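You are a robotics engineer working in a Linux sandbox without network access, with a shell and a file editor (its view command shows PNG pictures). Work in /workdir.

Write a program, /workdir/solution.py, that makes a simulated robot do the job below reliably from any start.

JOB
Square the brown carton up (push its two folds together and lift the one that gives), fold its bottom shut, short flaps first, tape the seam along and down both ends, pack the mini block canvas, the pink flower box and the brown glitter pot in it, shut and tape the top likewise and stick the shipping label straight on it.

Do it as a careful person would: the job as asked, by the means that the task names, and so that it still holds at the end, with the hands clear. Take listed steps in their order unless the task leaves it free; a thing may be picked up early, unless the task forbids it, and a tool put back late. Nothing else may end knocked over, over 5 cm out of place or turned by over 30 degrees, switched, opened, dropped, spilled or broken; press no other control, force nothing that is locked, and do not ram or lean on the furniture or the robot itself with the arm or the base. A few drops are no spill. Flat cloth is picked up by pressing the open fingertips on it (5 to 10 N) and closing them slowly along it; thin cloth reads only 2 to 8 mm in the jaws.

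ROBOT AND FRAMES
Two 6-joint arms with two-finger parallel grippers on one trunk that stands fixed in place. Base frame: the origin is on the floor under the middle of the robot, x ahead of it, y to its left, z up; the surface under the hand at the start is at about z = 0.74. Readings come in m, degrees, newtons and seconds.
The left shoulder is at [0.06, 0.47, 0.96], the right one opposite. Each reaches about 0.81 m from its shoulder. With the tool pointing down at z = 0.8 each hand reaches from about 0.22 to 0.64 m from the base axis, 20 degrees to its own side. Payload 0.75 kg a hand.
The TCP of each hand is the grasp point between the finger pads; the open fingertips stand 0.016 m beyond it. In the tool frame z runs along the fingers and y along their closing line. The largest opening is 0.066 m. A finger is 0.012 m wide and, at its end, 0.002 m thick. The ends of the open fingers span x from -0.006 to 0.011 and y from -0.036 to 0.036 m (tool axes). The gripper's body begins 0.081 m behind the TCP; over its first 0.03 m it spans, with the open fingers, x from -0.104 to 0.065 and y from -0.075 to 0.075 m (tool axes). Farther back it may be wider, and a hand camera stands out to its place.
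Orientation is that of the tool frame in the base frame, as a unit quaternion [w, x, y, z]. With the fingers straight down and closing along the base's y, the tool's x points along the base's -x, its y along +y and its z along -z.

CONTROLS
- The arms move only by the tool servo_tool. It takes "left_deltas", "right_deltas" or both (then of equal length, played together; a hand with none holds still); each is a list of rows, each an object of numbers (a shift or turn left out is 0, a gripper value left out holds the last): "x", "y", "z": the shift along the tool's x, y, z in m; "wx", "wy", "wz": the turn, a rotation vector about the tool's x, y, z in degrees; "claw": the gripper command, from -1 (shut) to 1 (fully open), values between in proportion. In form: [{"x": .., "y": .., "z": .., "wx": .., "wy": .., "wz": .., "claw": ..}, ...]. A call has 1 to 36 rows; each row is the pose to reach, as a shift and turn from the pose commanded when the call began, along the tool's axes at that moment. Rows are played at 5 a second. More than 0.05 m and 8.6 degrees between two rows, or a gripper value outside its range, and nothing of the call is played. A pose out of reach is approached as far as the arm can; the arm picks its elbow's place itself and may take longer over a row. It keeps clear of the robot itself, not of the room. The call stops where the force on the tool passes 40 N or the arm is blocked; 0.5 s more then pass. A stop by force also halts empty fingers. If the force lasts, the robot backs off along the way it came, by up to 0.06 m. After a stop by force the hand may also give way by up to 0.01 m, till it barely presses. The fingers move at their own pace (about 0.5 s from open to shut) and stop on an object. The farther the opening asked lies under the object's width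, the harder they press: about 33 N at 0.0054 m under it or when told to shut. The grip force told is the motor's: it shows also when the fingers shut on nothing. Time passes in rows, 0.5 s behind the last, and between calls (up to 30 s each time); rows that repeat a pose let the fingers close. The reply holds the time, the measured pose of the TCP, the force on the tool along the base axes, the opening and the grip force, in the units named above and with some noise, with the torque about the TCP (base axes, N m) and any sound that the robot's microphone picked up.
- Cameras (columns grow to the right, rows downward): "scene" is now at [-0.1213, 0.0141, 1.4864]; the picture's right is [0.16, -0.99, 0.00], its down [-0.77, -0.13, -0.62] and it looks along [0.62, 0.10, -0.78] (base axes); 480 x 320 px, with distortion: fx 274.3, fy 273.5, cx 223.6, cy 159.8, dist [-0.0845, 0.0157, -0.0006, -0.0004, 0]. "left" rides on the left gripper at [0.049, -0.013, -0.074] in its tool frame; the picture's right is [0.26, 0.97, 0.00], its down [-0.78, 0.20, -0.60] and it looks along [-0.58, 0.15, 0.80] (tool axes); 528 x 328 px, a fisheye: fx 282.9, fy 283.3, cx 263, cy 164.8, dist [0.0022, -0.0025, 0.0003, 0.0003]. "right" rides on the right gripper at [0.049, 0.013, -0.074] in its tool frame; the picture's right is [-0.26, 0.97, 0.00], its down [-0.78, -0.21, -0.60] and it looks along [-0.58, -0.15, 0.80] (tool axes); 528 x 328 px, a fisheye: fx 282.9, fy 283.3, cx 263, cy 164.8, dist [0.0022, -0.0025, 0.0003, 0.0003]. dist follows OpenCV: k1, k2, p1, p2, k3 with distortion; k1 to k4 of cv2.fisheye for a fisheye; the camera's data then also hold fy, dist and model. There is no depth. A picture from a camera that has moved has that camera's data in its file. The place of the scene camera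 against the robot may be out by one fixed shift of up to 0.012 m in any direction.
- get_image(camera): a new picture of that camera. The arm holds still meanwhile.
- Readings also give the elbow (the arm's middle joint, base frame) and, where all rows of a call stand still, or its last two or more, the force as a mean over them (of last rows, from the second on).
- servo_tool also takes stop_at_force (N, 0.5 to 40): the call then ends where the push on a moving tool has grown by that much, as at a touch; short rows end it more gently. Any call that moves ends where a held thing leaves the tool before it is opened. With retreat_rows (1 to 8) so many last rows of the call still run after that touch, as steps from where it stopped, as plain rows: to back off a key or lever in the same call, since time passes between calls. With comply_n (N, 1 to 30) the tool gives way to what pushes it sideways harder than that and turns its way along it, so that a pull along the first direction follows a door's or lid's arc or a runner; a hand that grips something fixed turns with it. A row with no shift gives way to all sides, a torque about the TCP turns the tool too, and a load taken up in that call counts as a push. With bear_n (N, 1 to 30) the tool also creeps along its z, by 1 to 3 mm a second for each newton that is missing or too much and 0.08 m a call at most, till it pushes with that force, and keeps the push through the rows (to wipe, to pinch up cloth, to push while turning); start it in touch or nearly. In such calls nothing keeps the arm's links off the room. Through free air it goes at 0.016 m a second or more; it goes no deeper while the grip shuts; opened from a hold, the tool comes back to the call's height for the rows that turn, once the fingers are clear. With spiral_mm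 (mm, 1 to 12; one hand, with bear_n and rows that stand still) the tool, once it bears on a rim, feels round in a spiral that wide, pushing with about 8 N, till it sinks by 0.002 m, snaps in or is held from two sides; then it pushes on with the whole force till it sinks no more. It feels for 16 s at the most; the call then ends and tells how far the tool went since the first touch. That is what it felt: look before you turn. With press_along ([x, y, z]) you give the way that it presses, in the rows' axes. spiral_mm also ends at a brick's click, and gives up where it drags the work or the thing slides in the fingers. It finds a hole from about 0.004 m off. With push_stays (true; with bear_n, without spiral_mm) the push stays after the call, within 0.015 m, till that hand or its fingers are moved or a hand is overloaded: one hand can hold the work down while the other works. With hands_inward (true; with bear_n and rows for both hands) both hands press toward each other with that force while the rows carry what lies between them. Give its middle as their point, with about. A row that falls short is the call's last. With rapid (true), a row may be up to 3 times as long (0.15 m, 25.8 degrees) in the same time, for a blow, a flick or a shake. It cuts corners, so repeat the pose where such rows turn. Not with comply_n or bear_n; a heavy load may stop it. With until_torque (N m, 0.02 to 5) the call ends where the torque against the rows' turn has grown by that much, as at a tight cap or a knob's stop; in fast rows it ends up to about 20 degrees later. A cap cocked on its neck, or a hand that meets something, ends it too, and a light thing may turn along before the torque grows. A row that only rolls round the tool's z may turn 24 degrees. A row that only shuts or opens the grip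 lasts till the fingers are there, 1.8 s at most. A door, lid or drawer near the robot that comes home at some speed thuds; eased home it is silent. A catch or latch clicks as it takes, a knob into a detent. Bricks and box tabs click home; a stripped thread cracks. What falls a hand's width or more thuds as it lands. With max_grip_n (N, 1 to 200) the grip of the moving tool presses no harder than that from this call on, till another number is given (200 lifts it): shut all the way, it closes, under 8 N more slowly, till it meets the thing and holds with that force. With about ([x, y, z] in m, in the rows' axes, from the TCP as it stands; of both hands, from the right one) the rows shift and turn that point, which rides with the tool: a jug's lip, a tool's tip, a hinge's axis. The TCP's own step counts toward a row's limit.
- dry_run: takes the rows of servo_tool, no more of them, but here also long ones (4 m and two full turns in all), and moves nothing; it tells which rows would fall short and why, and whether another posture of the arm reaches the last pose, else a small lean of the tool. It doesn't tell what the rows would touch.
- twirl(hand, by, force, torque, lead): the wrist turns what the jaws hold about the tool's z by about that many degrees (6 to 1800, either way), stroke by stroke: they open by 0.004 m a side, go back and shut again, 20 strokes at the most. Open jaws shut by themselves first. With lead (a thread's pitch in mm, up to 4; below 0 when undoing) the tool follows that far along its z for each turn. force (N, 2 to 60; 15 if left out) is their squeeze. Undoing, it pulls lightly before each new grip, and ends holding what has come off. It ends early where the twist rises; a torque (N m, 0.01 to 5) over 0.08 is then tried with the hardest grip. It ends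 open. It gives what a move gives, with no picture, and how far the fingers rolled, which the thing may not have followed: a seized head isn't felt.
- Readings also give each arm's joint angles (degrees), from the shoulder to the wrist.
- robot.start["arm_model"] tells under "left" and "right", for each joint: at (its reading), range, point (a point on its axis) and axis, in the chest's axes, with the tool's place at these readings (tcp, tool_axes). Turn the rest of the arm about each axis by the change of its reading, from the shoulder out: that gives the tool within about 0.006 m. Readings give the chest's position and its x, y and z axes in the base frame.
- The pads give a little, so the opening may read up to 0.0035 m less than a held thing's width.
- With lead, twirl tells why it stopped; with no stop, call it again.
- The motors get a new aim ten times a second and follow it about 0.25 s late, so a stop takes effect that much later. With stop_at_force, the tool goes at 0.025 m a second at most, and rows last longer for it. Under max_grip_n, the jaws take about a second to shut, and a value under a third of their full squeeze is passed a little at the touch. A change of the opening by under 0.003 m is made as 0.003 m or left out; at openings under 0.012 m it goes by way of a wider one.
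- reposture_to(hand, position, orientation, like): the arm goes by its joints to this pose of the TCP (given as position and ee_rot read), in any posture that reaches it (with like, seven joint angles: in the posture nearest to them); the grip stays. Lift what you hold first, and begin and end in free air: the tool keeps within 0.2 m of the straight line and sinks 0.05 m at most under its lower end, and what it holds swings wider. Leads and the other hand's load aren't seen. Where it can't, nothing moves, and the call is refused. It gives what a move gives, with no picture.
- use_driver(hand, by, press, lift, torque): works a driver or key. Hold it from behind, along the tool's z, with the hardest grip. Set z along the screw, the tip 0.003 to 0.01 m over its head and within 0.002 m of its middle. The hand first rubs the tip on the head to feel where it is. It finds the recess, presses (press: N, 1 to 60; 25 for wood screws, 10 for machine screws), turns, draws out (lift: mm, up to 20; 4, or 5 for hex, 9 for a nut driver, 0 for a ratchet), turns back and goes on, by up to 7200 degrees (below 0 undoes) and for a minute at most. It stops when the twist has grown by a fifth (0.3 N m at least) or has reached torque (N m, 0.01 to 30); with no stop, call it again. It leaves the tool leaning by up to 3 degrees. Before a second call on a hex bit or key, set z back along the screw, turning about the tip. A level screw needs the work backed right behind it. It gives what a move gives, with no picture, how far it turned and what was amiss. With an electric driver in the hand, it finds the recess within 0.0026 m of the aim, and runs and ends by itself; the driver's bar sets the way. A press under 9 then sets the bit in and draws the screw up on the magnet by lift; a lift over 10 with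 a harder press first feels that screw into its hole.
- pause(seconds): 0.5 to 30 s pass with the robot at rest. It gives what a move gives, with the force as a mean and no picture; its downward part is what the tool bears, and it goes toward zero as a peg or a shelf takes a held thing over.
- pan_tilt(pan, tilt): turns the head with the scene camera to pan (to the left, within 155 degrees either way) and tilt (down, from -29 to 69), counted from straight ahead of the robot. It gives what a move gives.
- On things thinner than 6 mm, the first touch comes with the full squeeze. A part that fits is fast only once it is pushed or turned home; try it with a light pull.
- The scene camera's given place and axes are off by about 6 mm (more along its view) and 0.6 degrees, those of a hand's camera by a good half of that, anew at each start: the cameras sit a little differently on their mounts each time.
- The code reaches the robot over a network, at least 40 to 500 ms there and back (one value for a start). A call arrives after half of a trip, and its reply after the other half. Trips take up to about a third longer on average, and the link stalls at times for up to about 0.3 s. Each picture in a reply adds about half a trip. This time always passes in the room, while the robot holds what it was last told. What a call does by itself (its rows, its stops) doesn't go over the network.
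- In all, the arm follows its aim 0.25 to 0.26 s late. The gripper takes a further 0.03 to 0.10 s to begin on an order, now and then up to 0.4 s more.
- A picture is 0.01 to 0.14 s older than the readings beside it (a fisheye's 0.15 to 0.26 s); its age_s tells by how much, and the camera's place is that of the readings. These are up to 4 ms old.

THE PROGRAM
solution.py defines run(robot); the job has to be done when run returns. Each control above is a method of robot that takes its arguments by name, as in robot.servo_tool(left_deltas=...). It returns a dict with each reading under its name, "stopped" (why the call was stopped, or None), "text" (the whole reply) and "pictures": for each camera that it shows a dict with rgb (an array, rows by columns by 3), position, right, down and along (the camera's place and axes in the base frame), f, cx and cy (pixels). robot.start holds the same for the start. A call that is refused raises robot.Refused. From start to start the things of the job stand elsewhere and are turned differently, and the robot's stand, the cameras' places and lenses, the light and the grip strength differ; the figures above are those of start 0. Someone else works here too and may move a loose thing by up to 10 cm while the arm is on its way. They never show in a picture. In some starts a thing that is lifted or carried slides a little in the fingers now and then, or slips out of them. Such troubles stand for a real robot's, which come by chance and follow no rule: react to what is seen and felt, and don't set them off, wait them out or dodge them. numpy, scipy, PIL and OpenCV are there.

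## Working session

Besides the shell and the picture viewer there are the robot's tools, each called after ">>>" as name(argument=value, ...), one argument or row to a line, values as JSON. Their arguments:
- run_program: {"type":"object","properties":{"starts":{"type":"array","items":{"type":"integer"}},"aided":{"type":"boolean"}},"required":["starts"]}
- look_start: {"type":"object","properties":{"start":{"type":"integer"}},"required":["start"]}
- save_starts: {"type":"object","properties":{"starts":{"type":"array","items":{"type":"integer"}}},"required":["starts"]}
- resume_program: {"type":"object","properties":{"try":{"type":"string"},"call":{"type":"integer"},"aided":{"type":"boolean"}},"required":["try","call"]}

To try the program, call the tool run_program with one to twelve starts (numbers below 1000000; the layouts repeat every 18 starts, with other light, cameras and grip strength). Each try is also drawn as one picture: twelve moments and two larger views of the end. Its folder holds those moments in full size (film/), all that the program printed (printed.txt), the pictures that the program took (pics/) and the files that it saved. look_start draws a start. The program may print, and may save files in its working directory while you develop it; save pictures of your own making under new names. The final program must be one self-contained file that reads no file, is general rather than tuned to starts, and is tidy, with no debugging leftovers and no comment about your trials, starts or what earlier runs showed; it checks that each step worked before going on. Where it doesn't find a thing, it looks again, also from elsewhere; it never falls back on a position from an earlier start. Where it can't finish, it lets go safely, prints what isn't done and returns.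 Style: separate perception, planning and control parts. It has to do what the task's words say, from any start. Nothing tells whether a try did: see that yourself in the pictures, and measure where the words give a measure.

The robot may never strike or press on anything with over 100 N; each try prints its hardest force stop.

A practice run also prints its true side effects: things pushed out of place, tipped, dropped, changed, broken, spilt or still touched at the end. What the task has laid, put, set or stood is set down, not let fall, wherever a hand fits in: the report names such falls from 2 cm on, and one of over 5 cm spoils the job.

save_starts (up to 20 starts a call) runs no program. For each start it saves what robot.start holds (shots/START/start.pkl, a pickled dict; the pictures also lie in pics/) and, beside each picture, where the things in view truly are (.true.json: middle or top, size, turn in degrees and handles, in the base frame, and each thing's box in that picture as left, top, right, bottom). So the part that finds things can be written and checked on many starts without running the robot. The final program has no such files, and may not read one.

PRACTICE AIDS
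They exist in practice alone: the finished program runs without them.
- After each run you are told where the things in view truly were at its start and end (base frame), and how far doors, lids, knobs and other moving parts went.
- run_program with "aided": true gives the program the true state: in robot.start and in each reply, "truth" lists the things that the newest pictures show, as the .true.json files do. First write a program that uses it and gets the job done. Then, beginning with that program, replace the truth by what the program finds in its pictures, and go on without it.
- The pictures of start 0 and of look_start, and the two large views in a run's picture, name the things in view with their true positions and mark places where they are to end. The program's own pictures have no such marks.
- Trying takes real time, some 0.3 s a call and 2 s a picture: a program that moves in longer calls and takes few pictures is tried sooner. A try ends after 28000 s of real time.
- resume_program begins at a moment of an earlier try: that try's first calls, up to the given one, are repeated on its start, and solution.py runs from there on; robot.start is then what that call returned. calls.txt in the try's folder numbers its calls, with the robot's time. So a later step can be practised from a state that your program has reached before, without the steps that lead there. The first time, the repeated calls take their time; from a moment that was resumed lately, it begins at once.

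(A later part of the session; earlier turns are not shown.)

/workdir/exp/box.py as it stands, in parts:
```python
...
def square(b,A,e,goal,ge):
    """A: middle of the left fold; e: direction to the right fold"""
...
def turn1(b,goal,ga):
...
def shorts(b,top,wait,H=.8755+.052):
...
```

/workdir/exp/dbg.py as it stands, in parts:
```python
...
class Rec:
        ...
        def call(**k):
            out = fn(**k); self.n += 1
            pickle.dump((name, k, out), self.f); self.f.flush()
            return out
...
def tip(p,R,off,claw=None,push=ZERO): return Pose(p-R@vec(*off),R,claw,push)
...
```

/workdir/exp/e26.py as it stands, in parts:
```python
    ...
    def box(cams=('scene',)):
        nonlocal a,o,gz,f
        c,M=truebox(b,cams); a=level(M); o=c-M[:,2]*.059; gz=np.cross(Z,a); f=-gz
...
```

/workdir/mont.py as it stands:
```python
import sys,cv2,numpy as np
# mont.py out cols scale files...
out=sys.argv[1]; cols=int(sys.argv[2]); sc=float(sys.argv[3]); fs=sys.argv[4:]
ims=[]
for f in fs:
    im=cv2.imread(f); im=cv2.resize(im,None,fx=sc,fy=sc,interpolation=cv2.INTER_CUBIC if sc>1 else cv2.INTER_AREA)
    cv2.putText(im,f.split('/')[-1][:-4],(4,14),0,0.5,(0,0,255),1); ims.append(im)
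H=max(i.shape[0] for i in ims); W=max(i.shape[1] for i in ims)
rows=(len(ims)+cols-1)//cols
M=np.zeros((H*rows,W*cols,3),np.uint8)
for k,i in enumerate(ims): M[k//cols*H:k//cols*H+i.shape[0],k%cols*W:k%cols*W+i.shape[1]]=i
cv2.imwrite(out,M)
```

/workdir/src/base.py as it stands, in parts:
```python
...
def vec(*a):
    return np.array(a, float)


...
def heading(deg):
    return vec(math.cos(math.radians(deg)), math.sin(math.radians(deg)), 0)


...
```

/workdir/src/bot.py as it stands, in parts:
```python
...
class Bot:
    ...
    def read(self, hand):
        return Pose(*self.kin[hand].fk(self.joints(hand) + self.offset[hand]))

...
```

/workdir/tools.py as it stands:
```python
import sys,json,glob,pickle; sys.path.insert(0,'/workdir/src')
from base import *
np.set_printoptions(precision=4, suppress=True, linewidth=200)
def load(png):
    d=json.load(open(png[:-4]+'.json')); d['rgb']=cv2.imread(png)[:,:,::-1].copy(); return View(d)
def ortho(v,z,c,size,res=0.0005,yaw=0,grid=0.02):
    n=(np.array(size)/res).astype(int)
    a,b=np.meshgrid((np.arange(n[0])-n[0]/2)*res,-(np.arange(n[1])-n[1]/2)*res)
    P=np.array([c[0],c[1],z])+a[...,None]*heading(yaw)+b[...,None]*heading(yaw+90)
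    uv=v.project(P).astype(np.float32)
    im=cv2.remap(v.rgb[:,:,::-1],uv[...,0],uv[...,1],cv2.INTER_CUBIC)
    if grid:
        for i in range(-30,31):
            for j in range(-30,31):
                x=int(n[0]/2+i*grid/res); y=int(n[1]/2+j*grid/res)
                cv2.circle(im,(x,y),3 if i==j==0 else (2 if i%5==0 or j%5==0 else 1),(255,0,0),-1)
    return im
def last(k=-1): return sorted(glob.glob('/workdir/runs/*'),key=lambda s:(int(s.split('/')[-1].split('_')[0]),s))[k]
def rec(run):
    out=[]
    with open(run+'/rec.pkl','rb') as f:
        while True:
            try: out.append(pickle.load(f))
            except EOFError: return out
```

```bash
cd /workdir && cat src/bot.py && cat exp/dbg.py exp/gun.py exp/box.py exp/e26.py && cat t.sh sim.py show.sh
```

```text
class Unreachable(Exception):
    pass


class Bot:
    """Moves the hands through true poses in the base frame, making up for the give, sag and friction of the joints."""
    GIVE = vec(0.8, 0.29, 0.3, 1.0, 1.3, 5.4)
    SAG = vec(0, 0.156, 0.12, 0.6, 0.45, 0)
    FRICTION = vec(0.17, 0.08, 0.33, 0.15, 0.17, 0.12)
    LOADED_FRICTION = vec(0, 0.1, 0, 0, 0, 0)

    def __init__(self, robot):
        self.robot = robot
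        self.now = dict(robot.start)
        self.kin = {h: Kin(h) for h in HANDS}
        self.offset = {h: np.zeros(6) for h in HANDS}
        self.mount = {h: np.zeros(6) for h in HANDS}
        self.head = np.zeros(6)
        self.heard = ""
        self.command, self.goal, self.slide, self.push, self.burden = {}, {}, {}, {}, {}
        for h in HANDS:
            self.carry(h)
            self.resync(h)

    def carry(self, hand, weight=0.0, centre=ZERO, contact=ZERO):
        """Tells what the hand holds: its weight, its centre and the point that pushes (tool axes)."""
        self.burden[hand] = weight, centre, contact

    def told(self, hand):
        w, x, y, z = self.now[hand + "_ee_rot"]
        return np.array(self.now[hand + "_position"], float), Rot.from_quat([x, y, z, w]).as_matrix()

    def joints(self, hand):
        near = np.array(self.now[hand + "_joint angles"], float)[[0, 1, 3, 4, 5, 6]]
        q = self.kin[hand].ik(*self.told(hand), near)[0]
        return q if np.abs(q - near).max() < 0.5 else near

    def read(self, hand):
        return Pose(*self.kin[hand].fk(self.joints(hand) + self.offset[hand]))

    def aimed_joints(self, hand):
        return self.goal[hand] + self.offset[hand]

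    def aim(self, hand):
        return Pose(*self.kin[hand].fk(self.aimed_joints(hand)), None, self.push[hand])

    def force(self, hand):
        return np.array(self.now[hand + "_ft_force"], float)

    def gap(self, hand):
        return self.now[hand + "_finger_gap"]

    def resync(self, hand):
        """Works out the commanded joint angles from the readings and the load on the motors."""
        q = self.joints(hand)
        _, _, points, axes = self.kin[hand].chain(q)
        load = np.r_[np.cross(axes, points[3] - points)[:3] @ self.force(hand), axes[3:] @ self.now[hand + "_ft_torque"]]
        self.command[hand] = q - self.GIVE * load - self.SAG * self.kin[hand].weight(q)
        self.goal[hand], self.slide[hand], self.push[hand] = q, np.zeros(6), ZERO

    def commands(self, hand, track):
        """For each row: the joint command, its goal, the way the joints slide and the push."""
        last, slide, out = self.goal[hand], self.slide[hand], []
        held, centre, contact = self.burden[hand]
        for q, _, push in track:
            q = q - self.offset[hand]
            p, R, points, axes = self.kin[hand].chain(q)
            effort = np.cross(axes, p + R @ contact - points) @ push + np.cross(axes, p + R @ centre - points) @ Z * held
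            weight = self.kin[hand].weight(q)
            slide, last = np.clip(slide + (q - last) / 0.2, -1, 1), q
            friction = slide * (self.FRICTION + self.LOADED_FRICTION * abs(weight))
            out.append((q - self.SAG * weight + self.GIVE * effort + friction, q, slide, push))
        return out

    def call(self, name, **arguments):
        reply = getattr(self.robot, name)(**arguments)
        self.heard += "".join(line for line in reply["text"].splitlines() if line.startswith("heard"))
        self.now.update(reply)

    def look(self, camera):
        self.call("get_image", camera=camera)
        view = View(self.now["pictures"][camera])
        if camera == "scene":
            return view.moved(self.head)
        return view.on_hand(self.kin[camera], self.joints(camera), self.offset[camera], self.mount[camera])

    def play(self, tracks, **options):
        """tracks: hand -> (true joint angles, claw, push) for each row. Returns why it stopped, or None."""
        commands = {h: self.commands(h, t) for h, t in tracks.items()}
        poses = {h: [self.kin[h].fk(c[0]) for c in commands[h]] for h in tracks}
        n, i = len(next(iter(tracks.values()))), 0
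        while i < n:
            origin = {h: self.kin[h].fk(self.command[h]) for h in tracks}
            rows, j = {h: [] for h in tracks}, i
            while j < n and len(rows[next(iter(tracks))]) < 32:
                if j > i and any(np.linalg.norm(rotvec(origin[h][1].T @ poses[h][j][1])) > 2.0 for h in tracks):
                    break
                legs = {h: (poses[h][j - 1] if j > i else origin[h], poses[h][j]) for h in tracks}
                parts = max(pieces(a, b, 0.049, 8.4) for a, b in legs.values())
                for h, (a, b) in legs.items():
                    rows[h] += [self.row(origin[h], between(a, b, (k + 1) / parts), tracks[h][j][1]) for k in range(parts)]
                j += 1
            self.call("servo_tool", **{h + "_deltas": r for h, r in rows.items()}, **options)
            if self.now["stopped"]:
                for h in tracks:
                    self.resync(h)
                return self.now["stopped"]
            for h in tracks:
                self.command[h], self.goal[h], self.slide[h], self.push[h] = commands[h][j - 1]
            i = j
        return None

    @staticmethod
    def row(origin, pose, claw):
        values = np.r_[origin[1].T @ (pose[0] - origin[0]), np.degrees(rotvec(origin[1].T @ pose[1]))]
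        row = dict(zip(("x", "y", "z", "wx", "wy", "wz"), map(float, values)))
        return row if claw is None else dict(row, claw=float(claw))

    def solve(self, hand, pose, near):
        q, margin = self.kin[hand].ik(pose[0], pose[1], near)
        if self.kin[hand].margin(q - self.offset[hand]) < 1.0 or margin < -8:
            raise Unreachable(f"the {hand} hand does not reach {np.round(pose[0], 3)} (joints {np.round(q)})")
        return q

    def move(self, step=0.027, turn=6.0, hold=0, options=None, **ways):
        """ways: hand -> pose or list of poses, joined by straight lines; both hands pass their n-th poses together."""
        ways = {h: [self.aim(h)] + (w if isinstance(w, list) else [w]) for h, w in ways.items()}
        tracks = {h: [] for h in ways}
        last = {h: self.aimed_joints(h) for h in ways}
        for k in range(1, len(next(iter(ways.values())))):
            n = max(max(pieces(w[k - 1], w[k], step, turn), math.ceil(np.linalg.norm(w[k].push - w[k - 1].push) / 3))
                    for w in ways.values())
            for h, w in ways.items():
                for t in np.arange(1, n + 1) / n:
                    pose = between(w[k - 1], w[k], t)
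                    last[h] = self.solve(h, pose, last[h])
                    tracks[h].append((last[h], w[k].claw, w[k - 1].push * (1 - t) + w[k].push * t))
        for track in tracks.values():
            track += [track[-1]] * hold
        return self.play(tracks, **(options or {}))

    def grip(self, hand, claw, rows=3, **options):
        return self.play({hand: [(self.aimed_joints(hand), claw, self.push[hand])] * rows}, **options)

    def posture(self, hand, poses):
        """Joint angles at the first pose from which all the poses can be passed best, and their margin."""
        kin, best = self.kin[hand], []
        first = kin.ik(*poses[0][:2])[0]
        for q in (first, vec(*first[:3], wrap(first[3] + 180), -first[4], wrap(first[5] + 180))):
            track, worst = [q], 1e3
            for a, b in zip(poses[:1] + poses, poses):
                n = pieces(a, b, 0.04, 10)
                for t in np.arange(1, n + 1) / n:
                    q, margin = kin.ik(*between(a, b, t), track[-1])
                    margin = min(margin, kin.margin(q - self.offset[hand]))
                    worst = min(worst, margin, 45 - np.abs(q - track[-1]).max())
                    track.append(q)
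            best.append((min(worst, 15) - 0.01 * np.abs(track[1] - self.aimed_joints(hand)).max(), worst, track[1]))
        _, margin, q = max(best, key=lambda o: o[0])
        return q, margin

    def travel(self, **goals):
        """Goes by the joints, through free air; goals: hand -> (joint angles, claw)."""
        starts, n = {h: self.aimed_joints(h) for h in goals}, 2
        for h, (q, _) in goals.items():
            poses = [self.kin[h].fk(starts[h] + (q - starts[h]) * t) for t in np.linspace(0, 1, 21)]
            for a, b in zip(poses, poses[1:]):
                n = max(n, 20 * np.linalg.norm(b[0] - a[0]) / 0.04, 20 * np.degrees(np.linalg.norm(rotvec(a[1].T @ b[1]))) / 7.5)
            n = max(n, np.abs(q - starts[h]).max() / 8)
        n = math.ceil(n)
        return self.play({h: [(starts[h] + (q - starts[h]) * k / n, claw, ZERO) for k in range(1, n + 1)]
                          for h, (q, claw) in goals.items()})

    def approach(self, **ways):
        """Travels to the first poses of these ways, in postures that suit the whole of them."""
        goals = {}
        for h, poses in ways.items():
            q, margin = self.posture(h, poses)
            if margin < 0:
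                raise Unreachable(f"the {h} hand cannot go its way from {np.round(poses[0][0], 3)} ({margin:.0f})")
            goals[h] = q, poses[0].claw
        return self.travel(**goals)
import pickle, builtins
np.set_printoptions(precision=3, suppress=True, linewidth=200)
_LOG = open("log.txt", "w")
def print(*a):
    builtins.print(*a, file=_LOG, flush=True)
def st(b, tag="", hands=HANDS):
    s = f"[{tag}] t={b.now['time']} n={getattr(b.robot,'n',0)}" + (f" STOP={b.now['stopped'][:90]}" if b.now['stopped'] else "")
    for h in hands:
        p, R = b.read(h)[:2]; a = b.aim(h)
        s += f" | {h[0]} p{p} e{np.round((p-a[0])*1000)} r{np.round(np.degrees(rotvec(R@a[1].T)),1)} F{b.force(h)} g{b.gap(h)}"
    print(s,b.heard); b.heard=''
def tr(b, keys=("carton",)):
    out = []
    for t in b.now.get("truth", []):
        if any(k in t["name"] for k in keys) and 'leaflet' not in t['name'] and 'inside' not in t['name']:
            n = t["name"].replace("brown carton", "").replace(" flap","").replace("bottom","B").replace("top","T")
            if "now" in t: out.append(f"{n}={t['now']:.0f}")
            else: out.append(f"{n}@{t.get('centre', t.get('top'))} y{t.get('yaw')} t{t.get('tilt')}")
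    print("   ", ";".join(sorted(out)))
def truth(b, name):
    for t in b.now.get("truth", []):
        if t["name"] == name: return t
class Rec:
    """wraps the robot, records all replies"""
    def __init__(self, robot):
        self.r = robot; self.start = robot.start; self.Refused = robot.Refused; self.log = []; self.bot = None
        self.f = open("rec.pkl", "wb"); self.n = 0
        pickle.dump(("start", {}, robot.start), self.f)
    def __getattr__(self, name):
        fn = getattr(self.r, name)
        def call(**k):
            out = fn(**k); self.n += 1
            pickle.dump((name, k, out), self.f); self.f.flush()
            return out
        return call
    def note(self, *a):
        pickle.dump(("note", {}, a), self.f); self.f.flush()

CAL={0:{'left':[1.68,0.79,-0.61,-5.86,0.04,-0.13,-2.79,2.72,3.59,-0.51,-0.17,-0.01],'right':[0.4,0.65,-1.22,-1.56,2.09,4.56,0.28,2.88,1.43,0.19,0.01,0]},
9:{'left':[-0.91,-0.98,1.13,2.56,-0.78,0.87,-2.02,-0.87,-0.46,0.02,-0.24,0.01],'right':[0.63,-0.28,0.62,-1.14,-1.45,-2.31,-4.31,0.33,-2.78,-0.19,0.05,-0.02]}}
def mkbot(robot,start=9):
    b=Bot(Rec(robot))
    for h in HANDS:
        x=np.array(CAL[start][h]); b.offset[h]=x[:6]; b.mount[h]=np.r_[x[6:9]/1000,np.radians(x[9:])]
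    return b
def see(b,*cams,keys=("carton",)):
    T={}
    for c in cams:
        b.look(c); T.update({t['name']:t for t in b.now.get('truth',[])})
    b.now['truth']=list(T.values()); tr(b,keys)
def snd(b):
    for l in b.now['text'].split('\n'):
        if not l.startswith(('left','right','chest','head','time','truth')): print('   TXT',l[:200])
def tip(p,R,off,claw=None,push=ZERO): return Pose(p-R@vec(*off),R,claw,push)
def fake(b): return b.robot.r.__class__.__name__=='Fake'
def ang(b,cam='scene'):
    if fake(b): return 90
    b.look(cam); c=truth(b,'brown carton'); w=truth(b,'brown carton left wall') or truth(b,'brown carton back wall')
    print('    wall',w and w['now'],c and (c['centre'],c['yaw'],c['tilt'])); return w and (w['now'] if 'left' in w['name'] else 180-w['now'])
_play=Bot.play
def _logged(self,tracks,**o):
    s=_play(self,tracks,**o)
    if not s and hasattr(self.robot,'note'):
        for h in tracks: self.robot.note('joint',h,self.command[h],self.goal[h],self.slide[h],self.joints(h),self.force(h),self.gap(h),self.push[h],self.burden[h])
    return s
Bot.play=_logged
ROLLER=vec(.140,-.051,0); GRIP=vec(-.046,-.0165,-.0085); GLEAN=35; GCOM=vec(.03,-.005,0); GW=4.0
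def gunpose(roller,back,tilt,gz,push=ZERO):
    gz=unit(gz); gx0=-unit(back); G=np.column_stack([gx0,np.cross(gz,gx0),gz])@rot(Z,-tilt)
    return Pose(roller+G@(GRIP-ROLLER), G@tool(0,GLEAN),None,push)
def campose(h,eye,at,roll=0):
    d=unit(at-eye); s=SIDE[h]
    yaw=math.degrees(math.atan2(d[1],d[0])); lean=math.degrees(math.acos(-d[2]))
    R=tool(yaw,lean,roll); c=unit(vec(-.42,.14*s,.9)); ax=np.cross(c,Z)
    R=R@rot(ax,math.degrees(math.acos(c[2])))
    return Pose(eye-R@vec(.049,-.013*s,-.074),R)
def holdgun(b):
    T=tool(0,GLEAN).T; b.carry('right',GW,T@(GCOM-GRIP),T@(ROLLER-GRIP))
def truegun(b):
    if fake(b): return vec(.464,-.511,.769),10
    for cam in ('right','scene'):
        b.look(cam); g=truth(b,'red tape gun')
        if g: return np.array(g['centre']),g['yaw']
    return vec(.464,-.511,.769),10
def inhand(b):
    if fake(b): return ZERO
    c,_=truegun(b); P=b.read('right'); d=-(tool(0,GLEAN)@P.R.T@(c-P.p))-GRIP; print('   in hand',np.round(d*1000)); return d
def takegun(b,lift=.1):
    b.approach(right=[Pose(vec(.40,-.54,.90),tool(10,35),.6)])
    for k in range(4):
        c,yaw=truegun(b); G=rot(Z,yaw); h=c+G@GRIP; R=tool(yaw,GLEAN)
        b.move(right=Pose(h+Z*.05,R,.6))
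        b.move(right=Pose(h,R),step=.015,hold=2)
        b.grip('right',-1,4); holdgun(b)
        s=b.move(right=Pose(h+Z*lift,R),step=.015); st(b,'lift',['right'])
        if not s:
            d=inhand(b)
            if np.abs(d).max()<.005: return
            b.move(right=Pose(h+Z*max(d[2],0),R),step=.012)
        b.carry('right'); b.grip('right',.6,3); b.move(right=Pose(h+Z*.12,R))
    raise Exception('no gun')
def gunframe(b):
    """origin and axes of the gun in the tool frame, from truth"""
    if fake(b): return -tool(0,28).T@GRIP,tool(0,28).T
    for cam in ('right','scene'):
        b.look(cam); g=truth(b,'red tape gun')
        if g: break
    P=b.read('right'); c=P.R.T@(g['centre']-P.p); d=P.R.T@(np.array(g['centre'])-g['handles'][0])
    lean=math.degrees(math.atan2(d[2],-d[0])); G=tool(0,lean).T
    print('   gun lean',round(lean,1),'tcp',np.round(-G.T@c*1000)); return c,G
def rollpose(F,roller,back,tilt,gz,push=ZERO):
    c,Gt=F; gx0=-unit(back); G=np.column_stack([gx0,np.cross(gz,gx0),gz])@rot(Z,-tilt); R=G@Gt.T
    return Pose(roller-R@(c+Gt@ROLLER),R,None,push)
LOCAL={'':(0,-.08175,0),' back wall':(0,.08175,0),' left wall':(.11175,0,0),' right wall':(-.11175,0,0)}
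PIV={}
for e,u in (('bottom',-1),('top',1)):
    PIV.update({f' front {e} flap':(0,-.08175,u*.0555),f' back {e} flap':(0,.08175,u*.0555),f' left {e} flap':(.11175,0,u*.052),f' right {e} flap':(-.11175,0,u*.052)})
def truebox(b,cams=('scene',),keys=('carton',)):
    if fake(b) and hasattr(b,'expect'): return b.expect
    T={}
    for c in cams:
        b.look(c); T.update({t['name']:t for t in b.now.get('truth',[])})
    A,B=[],[]; s=''
    for n,t in sorted(T.items()):
        k=n.replace('brown carton','')
        if k in LOCAL: A.append(LOCAL[k]); B.append(t['centre'])
        if k in PIV: A.append(PIV[k]); B.append(t['pivot'])
        if 'now' in t: s+=f" {''.join(w[0] if w!='bottom' else 'B' for w in k.split())}={t['now']:.0f}"
    A,B=np.array(A),np.array(B)
    M=Rot.align_vectors(B-B.mean(0),A-A.mean(0))[0].as_matrix(); c=B.mean(0)-M@A.mean(0)
    print('    box',c,'a',M[:,0],'u',M[:,2],'res',round(np.abs(A@M.T+c-B).max(),4),s, [t for n,t in T.items() if 'tape' in n and 'gun' not in n])
    b.now['truth']=list(T.values())
    return c,M
both=lambda f: {h:f(h) for h in HANDS}
def level(M):
    return unit(M[:,0]*vec(1,1,0))
def square(b,A,e,goal,ge):
    """A: middle of the left fold; e: direction to the right fold"""
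    gl,gr=.005,.0155
    OL,OR=(.002,-gl/2-.002,.014),(.002,gr/2+.002,.014)
    yaw=lambda e: bearing(e)+90
    L=lambda A,e,d,z,lean=30: tip(vec(*(A+e*d)[:2],z),rot(Z,yaw(e))@rot(X,-lean)@tool(0),OL,claw_for(gl))
    RR=lambda A,e,d,z,lean=30: tip(vec(*(A+e*d)[:2],z),rot(Z,yaw(e))@rot(X,lean)@tool(0),OR,claw_for(gr))
    def arc(A,e,th,push,lean=30,radial=False):
        a=math.radians(th); p=vec(.22+.16*math.cos(a),.16*math.sin(a)); p=p-unit(p-vec(.22*radial,0))*push
        return RR(A,e,p[0],.7435+p[1],lean)
    b.move(left=L(A,e,-.01,.80),right=RR(A,e,.39,.80))
    b.move(left=L(A,e,-.007,.7465),right=RR(A,e,.387,.7495),step=.015,hold=2); st(b,'down')
    b.move(left=L(A,e,.008,.7465),right=RR(A,e,.355,.7505),step=.004,hold=2); st(b,'sq')
    b.move(left=[L(A,e,.008,.7465)]*2,right=[RR(A,e,.352,.765),RR(A,e,.35,.785)],step=.005,hold=2); st(b,'lift')
    assert ang(b)>6
    l,r=[],[]
    for th in np.arange(20,96,5):
        t=np.clip((th-30)/50,0,1); At=A+(goal-A)*t; et=unit(e+(ge-e)*t)
        l.append(L(At,et,.004,np.interp(th,[20,30,80,95],[.750,.759,.759,.754]),np.interp(th,[55,85],[30,42]))); r.append(arc(At,et,th,.012))
    b.move(left=l,right=r,step=.012,hold=2); st(b,'open')
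    assert ang(b)>70
    A,e=goal,ge; b.expect=(A+e*.11+vec(.025,0,.8235),np.column_stack([-e,Z,np.cross(-e,Z)]))
    b.move(right=arc(A,e,100,.010,radial=True),step=.008)
    P=b.aim('left'); b.move(left=[shifted(P,-e*.04+Z*.04),shifted(P,-e*.16+Z*.18)])
    lean=lambda t: np.interp(t,[100,140],[30,10])
    b.move(right=[arc(A,e,t,.008,lean(t),True) for t in np.arange(100,141,4)],step=.012,hold=3); st(b,'over',['right']); ang(b)
    b.move(right=[arc(A,e,t,-.003,lean(t),True) for t in np.arange(140,99,-4)]+[arc(A,e,90,-.03,30,True)],step=.012,hold=1); st(b,'back',['right']); ang(b)
    b.move(right=shifted(b.aim('right'),e*.08+Z*.03))
def hug(c,M,at,side,off,force,x):
    """x: direction of the hand camera"""
    a=M[:,0]*side; z=unit(-a+x*(.3 if side<0 else .1)); R=frame(z,np.cross(z,x))
    return Pose(c+M@vec(0,*at)+a*(.1135+off)-R@vec(.002,0,.016),R,1,-a*force)
def turn1(b,goal,ga):
    c,M=truebox(b); a=level(M); M=np.column_stack([a,Z,np.cross(a,Z)]); c=vec(c[0],c[1]-.004,.8235)
    P=lambda c,M,off,F=0: {h:hug(c,M,(.035,0),SIDE[h],off,F,M[:,2]) for h in HANDS}
    dy=wrap(bearing(ga)-bearing(a)); S=(-.004,7)
    way=[P(c+Z*.06,M,.05),P(c,M,.02),P(c,M,0),P(c,M,*S)]
    for t in np.linspace(0,1,10):
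        Mt=rot(Z,dy*t)@rot(a,90*t)@M; ct=c+(goal-c)*t; ct[2]=.74+.03+.0835*abs(Mt[2,1])+.1355*abs(Mt[2,2])
        way.append(P(ct,Mt,*S))
    ct[2]=.8755; b.expect=(ct,Mt); way+=[P(ct,Mt,*S),P(ct,Mt,0),P(ct,Mt,.02),P(ct+Z*.03,Mt,.06)]
    W=lambda i,j: {h:[w[h] for w in way[i:j]] for h in HANDS}
    b.approach(**W(0,99)); st(b,'appr')
    b.move(**W(1,2),hold=1); b.move(**W(2,4),step=.006,hold=2); st(b,'hug'); truebox(b)
    b.move(**W(4,5),step=.01); b.move(**W(5,14),step=.02,turn=5,hold=2); st(b,'turned'); truebox(b)
    b.move(**W(14,15),step=.006,hold=2); st(b,'set')
    b.move(**W(15,17),step=.008); b.move(**W(17,18)); st(b,'free')
def shorts(b,top,wait,H=.8755+.052):
    c,M=truebox(b); a=level(M); hd=bearing(a)
    def P(h,th,r=.062,lean=45,off=.002,F=0):
        s=SIDE[h]; t=math.radians(th); d=-a*s*math.sin(t)+Z*math.cos(t); o=a*s*math.cos(t)+Z*math.sin(t)
        p=vec(c[0],c[1],H)+a*s*.11175+d*r+o*off
        return tip(p,tool(hd+90+90*s,lean),(np.interp(th,[20,70],[-.003,.0065]),0,.016),1,-o*F*min(1,th/20))
    b.approach(**both(lambda h:[P(h,0,off=.03),P(h,45),P(h,90),P(h,140,.03,30)])); st(b,'appr')
    rr=lambda t: np.interp(t,[70,120],[.062,.04]); ll=lambda t:np.interp(t,[90,135,155],[45,30,22])
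    b.move(**both(lambda h:[P(h,t,rr(t),ll(t),F=.28/rr(t)) for t in range(0,top+1,5)]),step=.01,hold=2); st(b,top); truebox(b)
    for w in wait:
        b.move(**both(lambda h:P(h,top,rr(top),ll(top),F=.28/rr(top))),step=.01)
        b.call('pause',seconds=w); truebox(b)
        b.move(**both(lambda h:[P(h,t,rr(t),ll(t)) for t in range(top,49,-10)]),step=.01,hold=2); st(b,'rel'); truebox(b)
    b.move(**both(lambda h:shifted(b.aim(h),a*SIDE[h]*.08+Z*.06)))
def longs(b,H=.8755+.0555):
    c,M=truebox(b); a=level(M); f=np.cross(a,Z); hd=bearing(a); o=vec(c[0],c[1],H)
    def P(h,th,r=.062,off=.002,F=0):
        s=SIDE[h]; t=math.radians(th); d=-f*s*math.sin(t)+Z*math.cos(t); out=f*s*math.cos(t)+Z*math.sin(t)
        p=o+f*s*.08175+d*r+out*off; F=-out*F*min(1,th/20)
        if h=='right': return tip(p+a*.03,tool(hd-90,45),(np.interp(th,[20,70],[-.003,.0065]),0,.016),1,F)
        return tip(p+a*.03,tool(hd+180-10,62),(0.003,0,.014),-1,F)
    b.approach(left=[shifted(P('left',0,off=.035),a*.09+Z*.03),P('left',0,off=.035),P('left',90)],right=[shifted(P('right',0,off=.04),Z*.06),P('right',0),P('right',90)]); st(b,'appr')
    b.move(**both(lambda h:P(h,0,off=.025))); st(b,'ready')
    for t0 in (0,45):
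        b.move(**both(lambda h:[P(h,t,F=5) for t in range(t0,min(t0+46,86),5)]),step=.008,hold=2); st(b,t0+45); truebox(b)
    b.move(**both(lambda h:[P(h,t) for t in range(80,29,-10)]),step=.01,hold=2); st(b,'rel'); truebox(b)
    b.move(right=shifted(b.aim('right'),-f*.05-a*.1+Z*.08),left=shifted(b.aim('left'),f*.02+a*.05+Z*.08))
def press(b,TOP=.9345,s=.07):
    c,M=truebox(b); a=level(M); o=vec(c[0],c[1],TOP)
    L=lambda z,F=0: tip(o+a*s+Z*z,tool(bearing(a)+180,55),(.0065,0,.016),1,-Z*F)
    b.approach(left=[L(.10),L(0)]); b.move(left=L(.055))
    b.move(left=[L(.02,5),L(0,13)],step=.008,hold=2); st(b,'pressed',['left']); truebox(b)
    return L
def pinch(b,H=.8755+.052,gap=.014,wait=4):
    for s in (-1,1):
        c,M=truebox(b); a=level(M); hd=bearing(a); o=vec(c[0],c[1],H); R=tool(hd-90,8)
        P=lambda g,z: tip(o+a*s*(.11175+.004-g/2)+np.cross(a,Z)*.01+Z*z,R,(.002,0,.015),claw_for(g))
        if s<0: b.approach(right=[P(.066,.12),P(.066,-.028),P(.006,-.028)])
        b.move(right=[P(.066,.12),P(.066,.03)]); b.move(right=P(.066,-.03),step=.01,hold=1); st(b,'down',['right'])
        b.move(right=[P(g,-.03) for g in np.linspace(.06,gap,8)],hold=3); st(b,'shut',['right']); b.call('pause',seconds=wait); truebox(b)
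        b.move(right=[P(g,-.025) for g in np.linspace(gap+.005,.066,6)]+[P(.066,.03),P(.066,.12)],step=.02)
    truebox(b)
def tape(b):
    holdgun(b)
    def box(cams=('scene',)):
        nonlocal a,o,gz,f
        c,M=truebox(b,cams); a=level(M); o=c-M[:,2]*.059; gz=np.cross(Z,a); f=-gz
    a=o=gz=f=None; box(); F=gunframe(b)
    P=lambda s,z,t,Fa=0,Fz=0: rollpose(F,o+a*s+Z*z,a,t,gz,a*Fa+Z*Fz)
    def where():
        cc,Gt=F; Q=b.read('right'); r=Q.p+Q.R@(cc+Gt@ROLLER)-o; G=Q.R@Gt
        return vec(r@a,r@gz,r[2]),math.degrees(math.atan2(-G[2,0],-G[:,0]@a))
    def go(tag,*w,step=.006,look=True):
        nonlocal F
        b.move(right=[P(*x) for x in w],step=step,turn=4,hold=2); h=b.heard; st(b,tag,['right'])
        if look: F=gunframe(b)
        r,t=where(); print('      roller',np.round(r*1000),round(t,1),'cmd',np.round(w[-1],3)); return h
    b.approach(right=[P(-.15,.05,80),P(-.15,-.05,82),P(-.1255,.022,80),P(.09,.012,55),P(.135,0,42)]); F=gunframe(b)
    go('front',(-.15,-.05,82),step=.015)
    go('touch',(-.1255,-.05,82),(-.1255,-.05,82,6))
    T=75
    go('up',(-.1255,-.02,82,6,2),(-.1255,-.005,82,5,3),(-.1255,.022,80,0,3),(-.108,.022,T,1),(-.106,.012,T,1,-7),(-.05,.012,T,2,-7)); box()
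    L=lambda s,n,z,F=0,hd=80: tip(o+a*s+f*n+Z*z,tool(hd+180,58),(.0065,0,.014),-1,-Z*F)
    b.move(left=shifted(b.aim('left'),Z*.03),step=.01); box()
    b.move(left=[L(.065,.062,.03,0,72)])
    go('along',(.02,.012,T,2,-7)); box()
    go('along',(.085,.012,60,2,-6)); box()
    b.move(left=[L(.065,.062,0,0,72),L(.065,.062,0,5,72)],step=.008,hold=2); st(b,'held'); box()
    go('along',(.108,.012,55,2,-5)); box()
    go('edge',(.112,.015,50,1),(.135,.008,45,1),(.135,-.008,42)); box()
    b.move(left=[L(.065,.062,0,9,72)],step=.008,hold=2); box()
    go('wall',(.1255,-.008,42,-4)); box()
    for z in (-.018,-.028,-.038,-.048,-.058):
        h=go('down',(.1255,z,42,-4,-2),look=False); box()
        if 'snap' in h: break
    else:
        for t in (48,54,60,66):
            if 'snap' in go('tilt',(.1255,z,t,-3),look=False): break
    go('out',(.16,-.03,62),(.2,.04,83),step=.012); box(); b.look('left')
    b.move(right=[P(.05,.1,83),P(-.12,.12,60)]); box()
    b.move(left=shifted(b.aim('left'),Z*.04),step=.01)
    b.move(left=tip(o+a*.22+Z*.04,tool(bearing(a)+180,70),(0,0,0),1)); box(); b.look('left')
def run(robot):
    b=mkbot(robot); robot=b.robot
    b.call('pan_tilt',pan=-10,tilt=48)
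    square(b,vec(.41,.02,0),-Y,vec(.40,-.075,0),-Y)
    turn1(b,vec(.383,-.19,0),heading(106))
    shorts(b,125,(.5,))
    pinch(b)
    longs(b)
    press(b)
    takegun(b)
    tape(b)
#!/bin/bash
cd /workdir; ./build.sh exp/dbg.py exp/gun.py exp/box.py "$@"
"""kinematic stand-in for the robot: checks reach and row limits of a program"""
from tools import *
import runpy,os
class Fake:
    class Refused(Exception): pass
    def __init__(s,start):
        s.start=start; s.now=dict(start); s.K={h:Kin(h) for h in HANDS}; s.pose={}; s.q={}; s.t=0
        for h in HANDS:
            s.q[h]=np.array(start[h+'_joint angles'])[[0,1,3,4,5,6]]; s.q[h]=s.q[h]-s.sag(h); s.pose[h]=s.K[h].fk(s.q[h])
    def sag(s,h): return vec(0,.156,.12,.6,.45,0)*s.K[h].weight(s.q[h])
    def out(s):
        for h in HANDS:
            q=s.q[h]+s.sag(h); p,R=s.K[h].fk(q); r=Rot.from_matrix(R).as_quat()
            s.now.update({h+'_position':list(p),h+'_ee_rot':[r[3],*r[:3]],h+'_joint angles':[q[0],q[1],0,*q[2:]],h+'_ft_force':[0,0,0],h+'_ft_torque':[0,0,0],'time':round(s.t,1)})
        return dict(s.now)
    def servo_tool(s,**k):
        for h in HANDS:
            rows=k.get(h+'_deltas')
            if not rows: continue
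            p0,R0=s.pose[h]
            for r in rows:
                p=p0+R0@vec(*[r.get(a,0) for a in 'xyz']); R=R0@from_rotvec(np.radians([r.get(a,0) for a in('wx','wy','wz')]))
                assert np.linalg.norm(p-s.pose[h][0])<.05 and np.degrees(np.linalg.norm(rotvec(R@s.pose[h][1].T)))<8.6,'row too long'
                q,m=s.K[h].ik(p,R,s.q[h])
                if np.abs(q-s.q[h]).max()>25 or m<0: print('WARN',h,p.round(3),q.round(),s.q[h].round(),round(m))
                s.q[h]=q; s.pose[h]=(p,R)
            n=len(rows)
        s.t+=n*.2+.7
        return s.out()
    def get_image(s,camera): return {'text':'','pictures':pickle.load(open('/workdir/shots/9/start.pkl','rb'))['pictures'],'truth':s.start.get('truth') or rec('/workdir/runs/024_start9')[-1][2]['truth']}
    def pause(s,**k): return s.out()
    def pan_tilt(s,**k): return s.out()
if __name__=='__main__':
    a=sys.argv[1] if len(sys.argv)>1 else '9'
    if a.isdigit(): start=pickle.load(open(f'shots/{a}/start.pkl','rb'))
    else:
        start={}
        for n,k,o in [r for r in rec(a) if r[0]!='note'][:int(sys.argv[2])+1 if len(sys.argv)>2 else None]: start.update({a:v for a,v in o.items() if a!='truth' or v})
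    os.makedirs('/tmp/f',exist_ok=True); os.chdir('/tmp/f'); f=Fake(start)
    runpy.run_path('/workdir/solution.py')['run'](f); print('ok',round(f.t),'s')
#!/bin/bash
# show.sh [cols] [scale] [skip]: log of the last run, montage of its pictures into v/a.png
cd /workdir; R=$(ls -d runs/* | sort -t/ -k2 -n | tail -1); echo $R; cut -c1-260 $R/log.txt | sed "s/ res 0.00[0-9]*//; s/\[\]//"; tail -4 $R/printed.txt | cut -c1-200
rm -f v/a.png; python3 mont.py v/a.png ${1:-3} ${2:-1} $(ls $R/pics/*.png | tail -n +${3:-4})
```

```bash
cd /workdir && python3 - <<'E'
import re
s=open('exp/box.py').read()
s=s.replace("P=lambda g,z: tip(o+a*s*(.11175+.004-g/2)+","P=lambda g,z: tip(o+a*s*(.11175+np.interp(g,[.04,.066],[.004,.013])-g/2)+")
open('exp/box.py','w').write(s)
s=open('exp/e26.py').read()
s=s.replace("""    b.call('pan_tilt',pan=-10,tilt=48)
    square(b,vec(.41,.02,0),-Y,vec(.40,-.075,0),-Y)
    turn1(b,vec(.383,-.19,0),heading(106))
    shorts(b,125,(.5,))
""","")
open('exp/e27.py','w').write(s)
E
./t.sh exp/e27.py; python3 sim.py runs/050_start9 35; sed -n 30,40p runs/050_start9/calls.txt | cut -c1-150
```

```text
WARN right [ 0.61  -0.272  1.157] [  20.    7.   94. -117.    0.   94.] [ 19.   7.  95. -72.  -5.  46.] 58
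WARN right [ 0.612 -0.284  1.158] [ 21.   6.  94. -70.   6.  49.] [  20.    7.   94. -117.    0.   94.] 64
WARN right [ 0.505 -0.502  1.002] [  -4.   -7.  129. -101.    1.   32.] [ -5.  -6. 130. -67.  -1.   3.] 49
WARN left [ 0.426 -0.105  0.969] [ 45.  64.  18.  50.  74. -70.] [ 47.  53.  40.  52.  62. -75.] -2
30 66.2 s servo_tool
31 66.4 s get_image
32 67.4 s servo_tool
33 68.6 s pause
34 68.8 s get_image
35 72.5 s servo_tool
36 72.8 s get_image
37 74.3 s servo_tool
38 74.5 s get_image
39 81.3 s servo_tool
40 83.0 s servo_toolTraceback (most recent call last):
  File "/workdir/sim.py", line 40, in <module>
    runpy.run_path('/workdir/solution.py')['run'](f); print('ok',round(f.t),'s')
    ~~~~~~~~~~~~~~~~~~~~~~~~~~~~~~~~~~~~~~~~~~~~~^^^
  File "/workdir/solution.py", line 664, in run
    tape(b)
    ~~~~^^^
  File "/workdir/solution.py", line 656, in tape
    b.move(left=shifted(b.aim('left'),Z*.04),step=.01)
    ~~~~~~^^^^^^^^^^^^^^^^^^^^^^^^^^^^^^^^^^^^^^^^^^^^
  File "/workdir/solution.py", line 338, in move
    last[h] = self.solve(h, pose, last[h])
              ~~~~~~~~~~^^^^^^^^^^^^^^^^^^
  File "/workdir/solution.py", line 324, in solve
    raise Unreachable(f"the {hand} hand does not reach {np.round(pose[0], 3)} (joints {np.round(q)})")
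<run_path>.Unreachable: the left hand does not reach [ 0.431 -0.1    0.988] (joints [ 44.  61.  22.  53.  73. -69.])
```

```bash
cd /workdir && sed -i "s/b.move(left=shifted(b.aim('left'),Z\*.04),step=.01)/b.move(left=shifted(b.aim('left'),Z*.025+a*.02),step=.01)/" exp/e27.py && ./t.sh exp/e27.py; python3 sim.py runs/050_start9 35 2>&1 | tail -3
```

```text
WARN right [ 0.505 -0.502  1.002] [  -4.   -7.  129. -101.    1.   32.] [ -5.  -6. 130. -67.  -1.   3.] 49
WARN left [ 0.426 -0.105  0.969] [ 45.  64.  18.  50.  74. -70.] [ 47.  53.  40.  52.  62. -75.] -2
ok 129 s
```

>>> resume_program(
  try="050_start9",
  call=35,
  aided=true,
)

```text
start 9: the program crashed; ended at 109 s after 17 calls; force stops 0; side effects: none; picture: runs/051_start9/film.png
truly, at the start (base frame, m): brown carton middle [0.435, -0.09, 0.742], turned -90.0 degrees; mini block canvas middle [0.35, 0.1, 0.757], turned -87.0 degrees; brown carton inside top [0.385, -0.09, 0.823], turned -90.0 degrees; pink flower box middle [0.408, 0.21, 0.757], turned -159.0 degrees; brown glitter pot middle [0.517, 0.065, 0.76], turned 143.0 degrees; shipping label middle [0.545, 0.175, 0.815], turned -90.0 degrees; label feeder middle [0.571, 0.175, 0.777], turned -90.0 degrees; brown carton left bottom flap middle [0.343, -0.06, 0.748], turned to 0.0 degrees (shut 90.0, open 0.0); brown carton back bottom flap middle [0.339, -0.25, 0.751], turned to 0.0 degrees (shut 90.0, open 0.0); brown carton front bottom flap middle [0.339, -0.09, 0.742], turned to 0.0 degrees (shut 90.0, open 0.0); brown carton left wall middle [0.435, -0.06, 0.748], turned to 2.0 degrees (shut 90.0, open 0.0); brown carton back wall middle [0.435, -0.25, 0.751], turned to 178.0 degrees (shut 90.0, open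 0.0); brown carton left top flap middle [0.527, -0.06, 0.748], turned to 0.0 degrees (shut 90.0, open 0.0); brown carton front top flap middle [0.531, -0.09, 0.742], turned to 0.0 degrees (shut 90.0, open 0.0); brown carton back top flap middle [0.531, -0.25, 0.751], turned to 0.0 degrees (shut 90.0, open 0.0)
truly, at the end (base frame, m): brown carton middle [0.338, -0.197, 0.876], turned -73.0 degrees; mini block canvas middle [0.35, 0.1, 0.757], turned -87.0 degrees; brown carton inside top [0.416, -0.173, 0.926], turned -73.0 degrees; pink flower box middle [0.408, 0.21, 0.757], turned -159.0 degrees; brown glitter pot middle [0.517, 0.065, 0.76], turned 143.0 degrees; shipping label middle [0.545, 0.175, 0.815], turned -90.0 degrees; brown carton left bottom flap middle [0.395, -0.108, 0.936], turned to 79.5 degrees (shut 90.0, open 0.0); brown carton back bottom flap middle [0.497, -0.155, 0.973], turned to -0.7 degrees (shut 90.0, open 0.0); brown carton left wall middle [0.385, -0.069, 0.876], turned to 87.6 degrees (shut 90.0, open 0.0); brown carton front bottom flap middle [0.338, -0.197, 0.973], turned to 0.3 degrees (shut 90.0, open 0.0); brown carton back wall middle [0.496, -0.156, 0.876], turned to 92.4 degrees (shut 90.0, open 0.0); brown carton right bottom flap middle [0.439, -0.244, 0.93], turned to 87.5 degrees (shut 90.0, open 0.0); brown carton left top flap middle [0.385, -0.069, 0.784], turned to -0.0 degrees (shut 90.0, open 0.0); brown carton right wall middle [0.45, -0.283, 0.876], turned to 87.6 degrees (shut 90.0, open 0.0); brown carton back top flap middle [0.497, -0.156, 0.78], turned to -0.2 degrees (shut 90.0, open 0.0); brown carton front top flap middle [0.338, -0.197, 0.78], turned to -0.7 degrees (shut 90.0, open 0.0)
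truly, parts that move: brown carton left bottom flap turns from 90 (shut) to 0 (open) degrees: 0 at the start, 0 to 137.4 on the way, 79.5 at the end; brown carton back bottom flap turns from 90 (shut) to 0 (open) degrees: 0 at the start, -0.7 to 0 on the way, -0.7 at the end; brown carton front bottom flap turns from 90 (shut) to 0 (open) degrees: 0 at the start, -0.2 to 1.3 on the way, 0.3 at the end; brown carton left wall turns from 90 (shut) to 0 (open) degrees: 2 at the start, 2 to 135 on the way, 87.6 at the end; brown carton back wall turns from 90 (shut) to 0 (open) degrees: 178 at the start, 45 to 178 on the way, 92.4 at the end; brown carton left top flap turns from 90 (shut) to 0 (open) degrees: 0 at the start, 0 to 0 on the way, -0 at the end; brown carton front top flap turns from 90 (shut) to 0 (open) degrees: 0 at the start, -9.2 to 1.1 on the way, -0.7 at the end; brown carton back top flap turns from 90 (shut) to 0 (open) degrees: 0 at the start, -0.6 to 10.2 on the way, -0.2 at the end
Traceback (most recent call last):
  File "solution.py", line 661, in run
    longs(b)
    ~~~~~^^^
  File "solution.py", line 595, in longs
    b.approach(left=[shifted(P('left',0,off=.035),a*.09+Z*.03),P('left',0,off=.035),P('left',90)],right=[shifted(P('right',0,off=.04),Z*.06),P('right',0),P('right',90)]); st(b,'appr')
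    ~~~~~~~~~~^^^^^^^^^^^^^^^^^^^^^^^^^^^^^^^^^^^^^^^^^^^^^^^^^^^^^^^^^^^^^^^^^^^^^^^^^^^^^^^^^^^^^^^^^^^^^^^^^^^^^^^^^^^^^^^^^^^^^^^^^^^^^^^^^^^^^^^^^^^^^^^^^^^^^^^^^^^
  File "solution.py", line 382, in approach
    raise Unreachable(f"the {h} hand cannot go its way from {np.round(poses[0][0], 3)} ({margin:.0f})")
<run_path>.Unreachable: the left hand cannot go its way from [ 0.496 -0.018  1.032] (-27)
```

```bash
cd /workdir && cut -c1-260 runs/051_start9/log.txt | sed "s/ res 0.00[0-9]*//; s/\[\]//"; ls runs/051_start9/pics; python3 mont.py v/a.png 2 1.6 $(ls runs/051_start9/pics/*.png | tail -4)
```

```text
    box [ 0.384 -0.186  0.876] a [-0.238  0.971  0.001] u [-0.     0.001 -1.   ]  bBf=0 btf=0 bw=90 fBf=1 ftf=1 lBf=80 ltf=-0 lw=90 rBf=79 
[down] t=83.0 n=4 | r p[ 0.424 -0.267  0.94 ] e[ 9.  5. 27.] r[ 1.5 -4.   1.9] F[ 0.   1.1 33.3] g0.0658 
[shut] t=85.9 n=5 | r p[ 0.429 -0.284  0.939] e[10.  5. 26.] r[ 1.8 -4.1  0.9] F[ 5.9  3.5 26. ] g0.0144 
    box [ 0.424 -0.177  0.876] a [-0.411  0.911  0.002] u [-0.001  0.002 -1.   ]  bBf=-1 btf=8 bw=92 fBf=-0 ftf=-9 lBf=80 ltf=-0 lw=88 rBf=145 
    box [ 0.408 -0.193  0.876] a [-0.403  0.915  0.001] u [-0.003 -0.    -1.   ]  bBf=-1 btf=-1 bw=92 fBf=0 ftf=-1 lBf=80 ltf=-0 lw=88 rBf=88 
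[down] t=99.3 n=11 | r p[ 0.437 -0.171  1.02 ] e[ 57. -66. 108.] r[  0.7  -2.7 -10.4] F[ 8.5 -9.4 18.2] g0.066 
[shut] t=100.4 n=12 | r p[ 0.437 -0.17   1.02 ] e[ 63. -81. 108.] r[  0.8  -2.6 -10.5] F[  7.2 -10.6  18.1] g0.0534 
    box [ 0.423 -0.185  0.884] a [-0.397  0.918 -0.002] u [-0.096 -0.044 -0.994]  bBf=-1 btf=-0 bw=92 fBf=0 ftf=-1 lBf=80 ltf=-0 lw=88 rBf=88 
    box [ 0.417 -0.176  0.876] a [-0.271  0.963  0.001] u [-0.003 -0.    -1.   ]  bBf=-1 btf=-0 bw=92 fBf=0 ftf=-1 lBf=80 ltf=-0 lw=88 rBf=88 
    box [ 0.417 -0.176  0.876] a [-0.271  0.963  0.001] u [-0.003 -0.    -1.   ]  bBf=-1 btf=-0 bw=92 fBf=0 ftf=-1 lBf=80 ltf=-0 lw=88 rBf=88 
048_scene.json
048_scene.png
056_scene.json
056_scene.png
058_scene.json
058_scene.png
064_scene.json
064_scene.png
066_scene.json
066_scene.png
067_scene.json
067_scene.png
```

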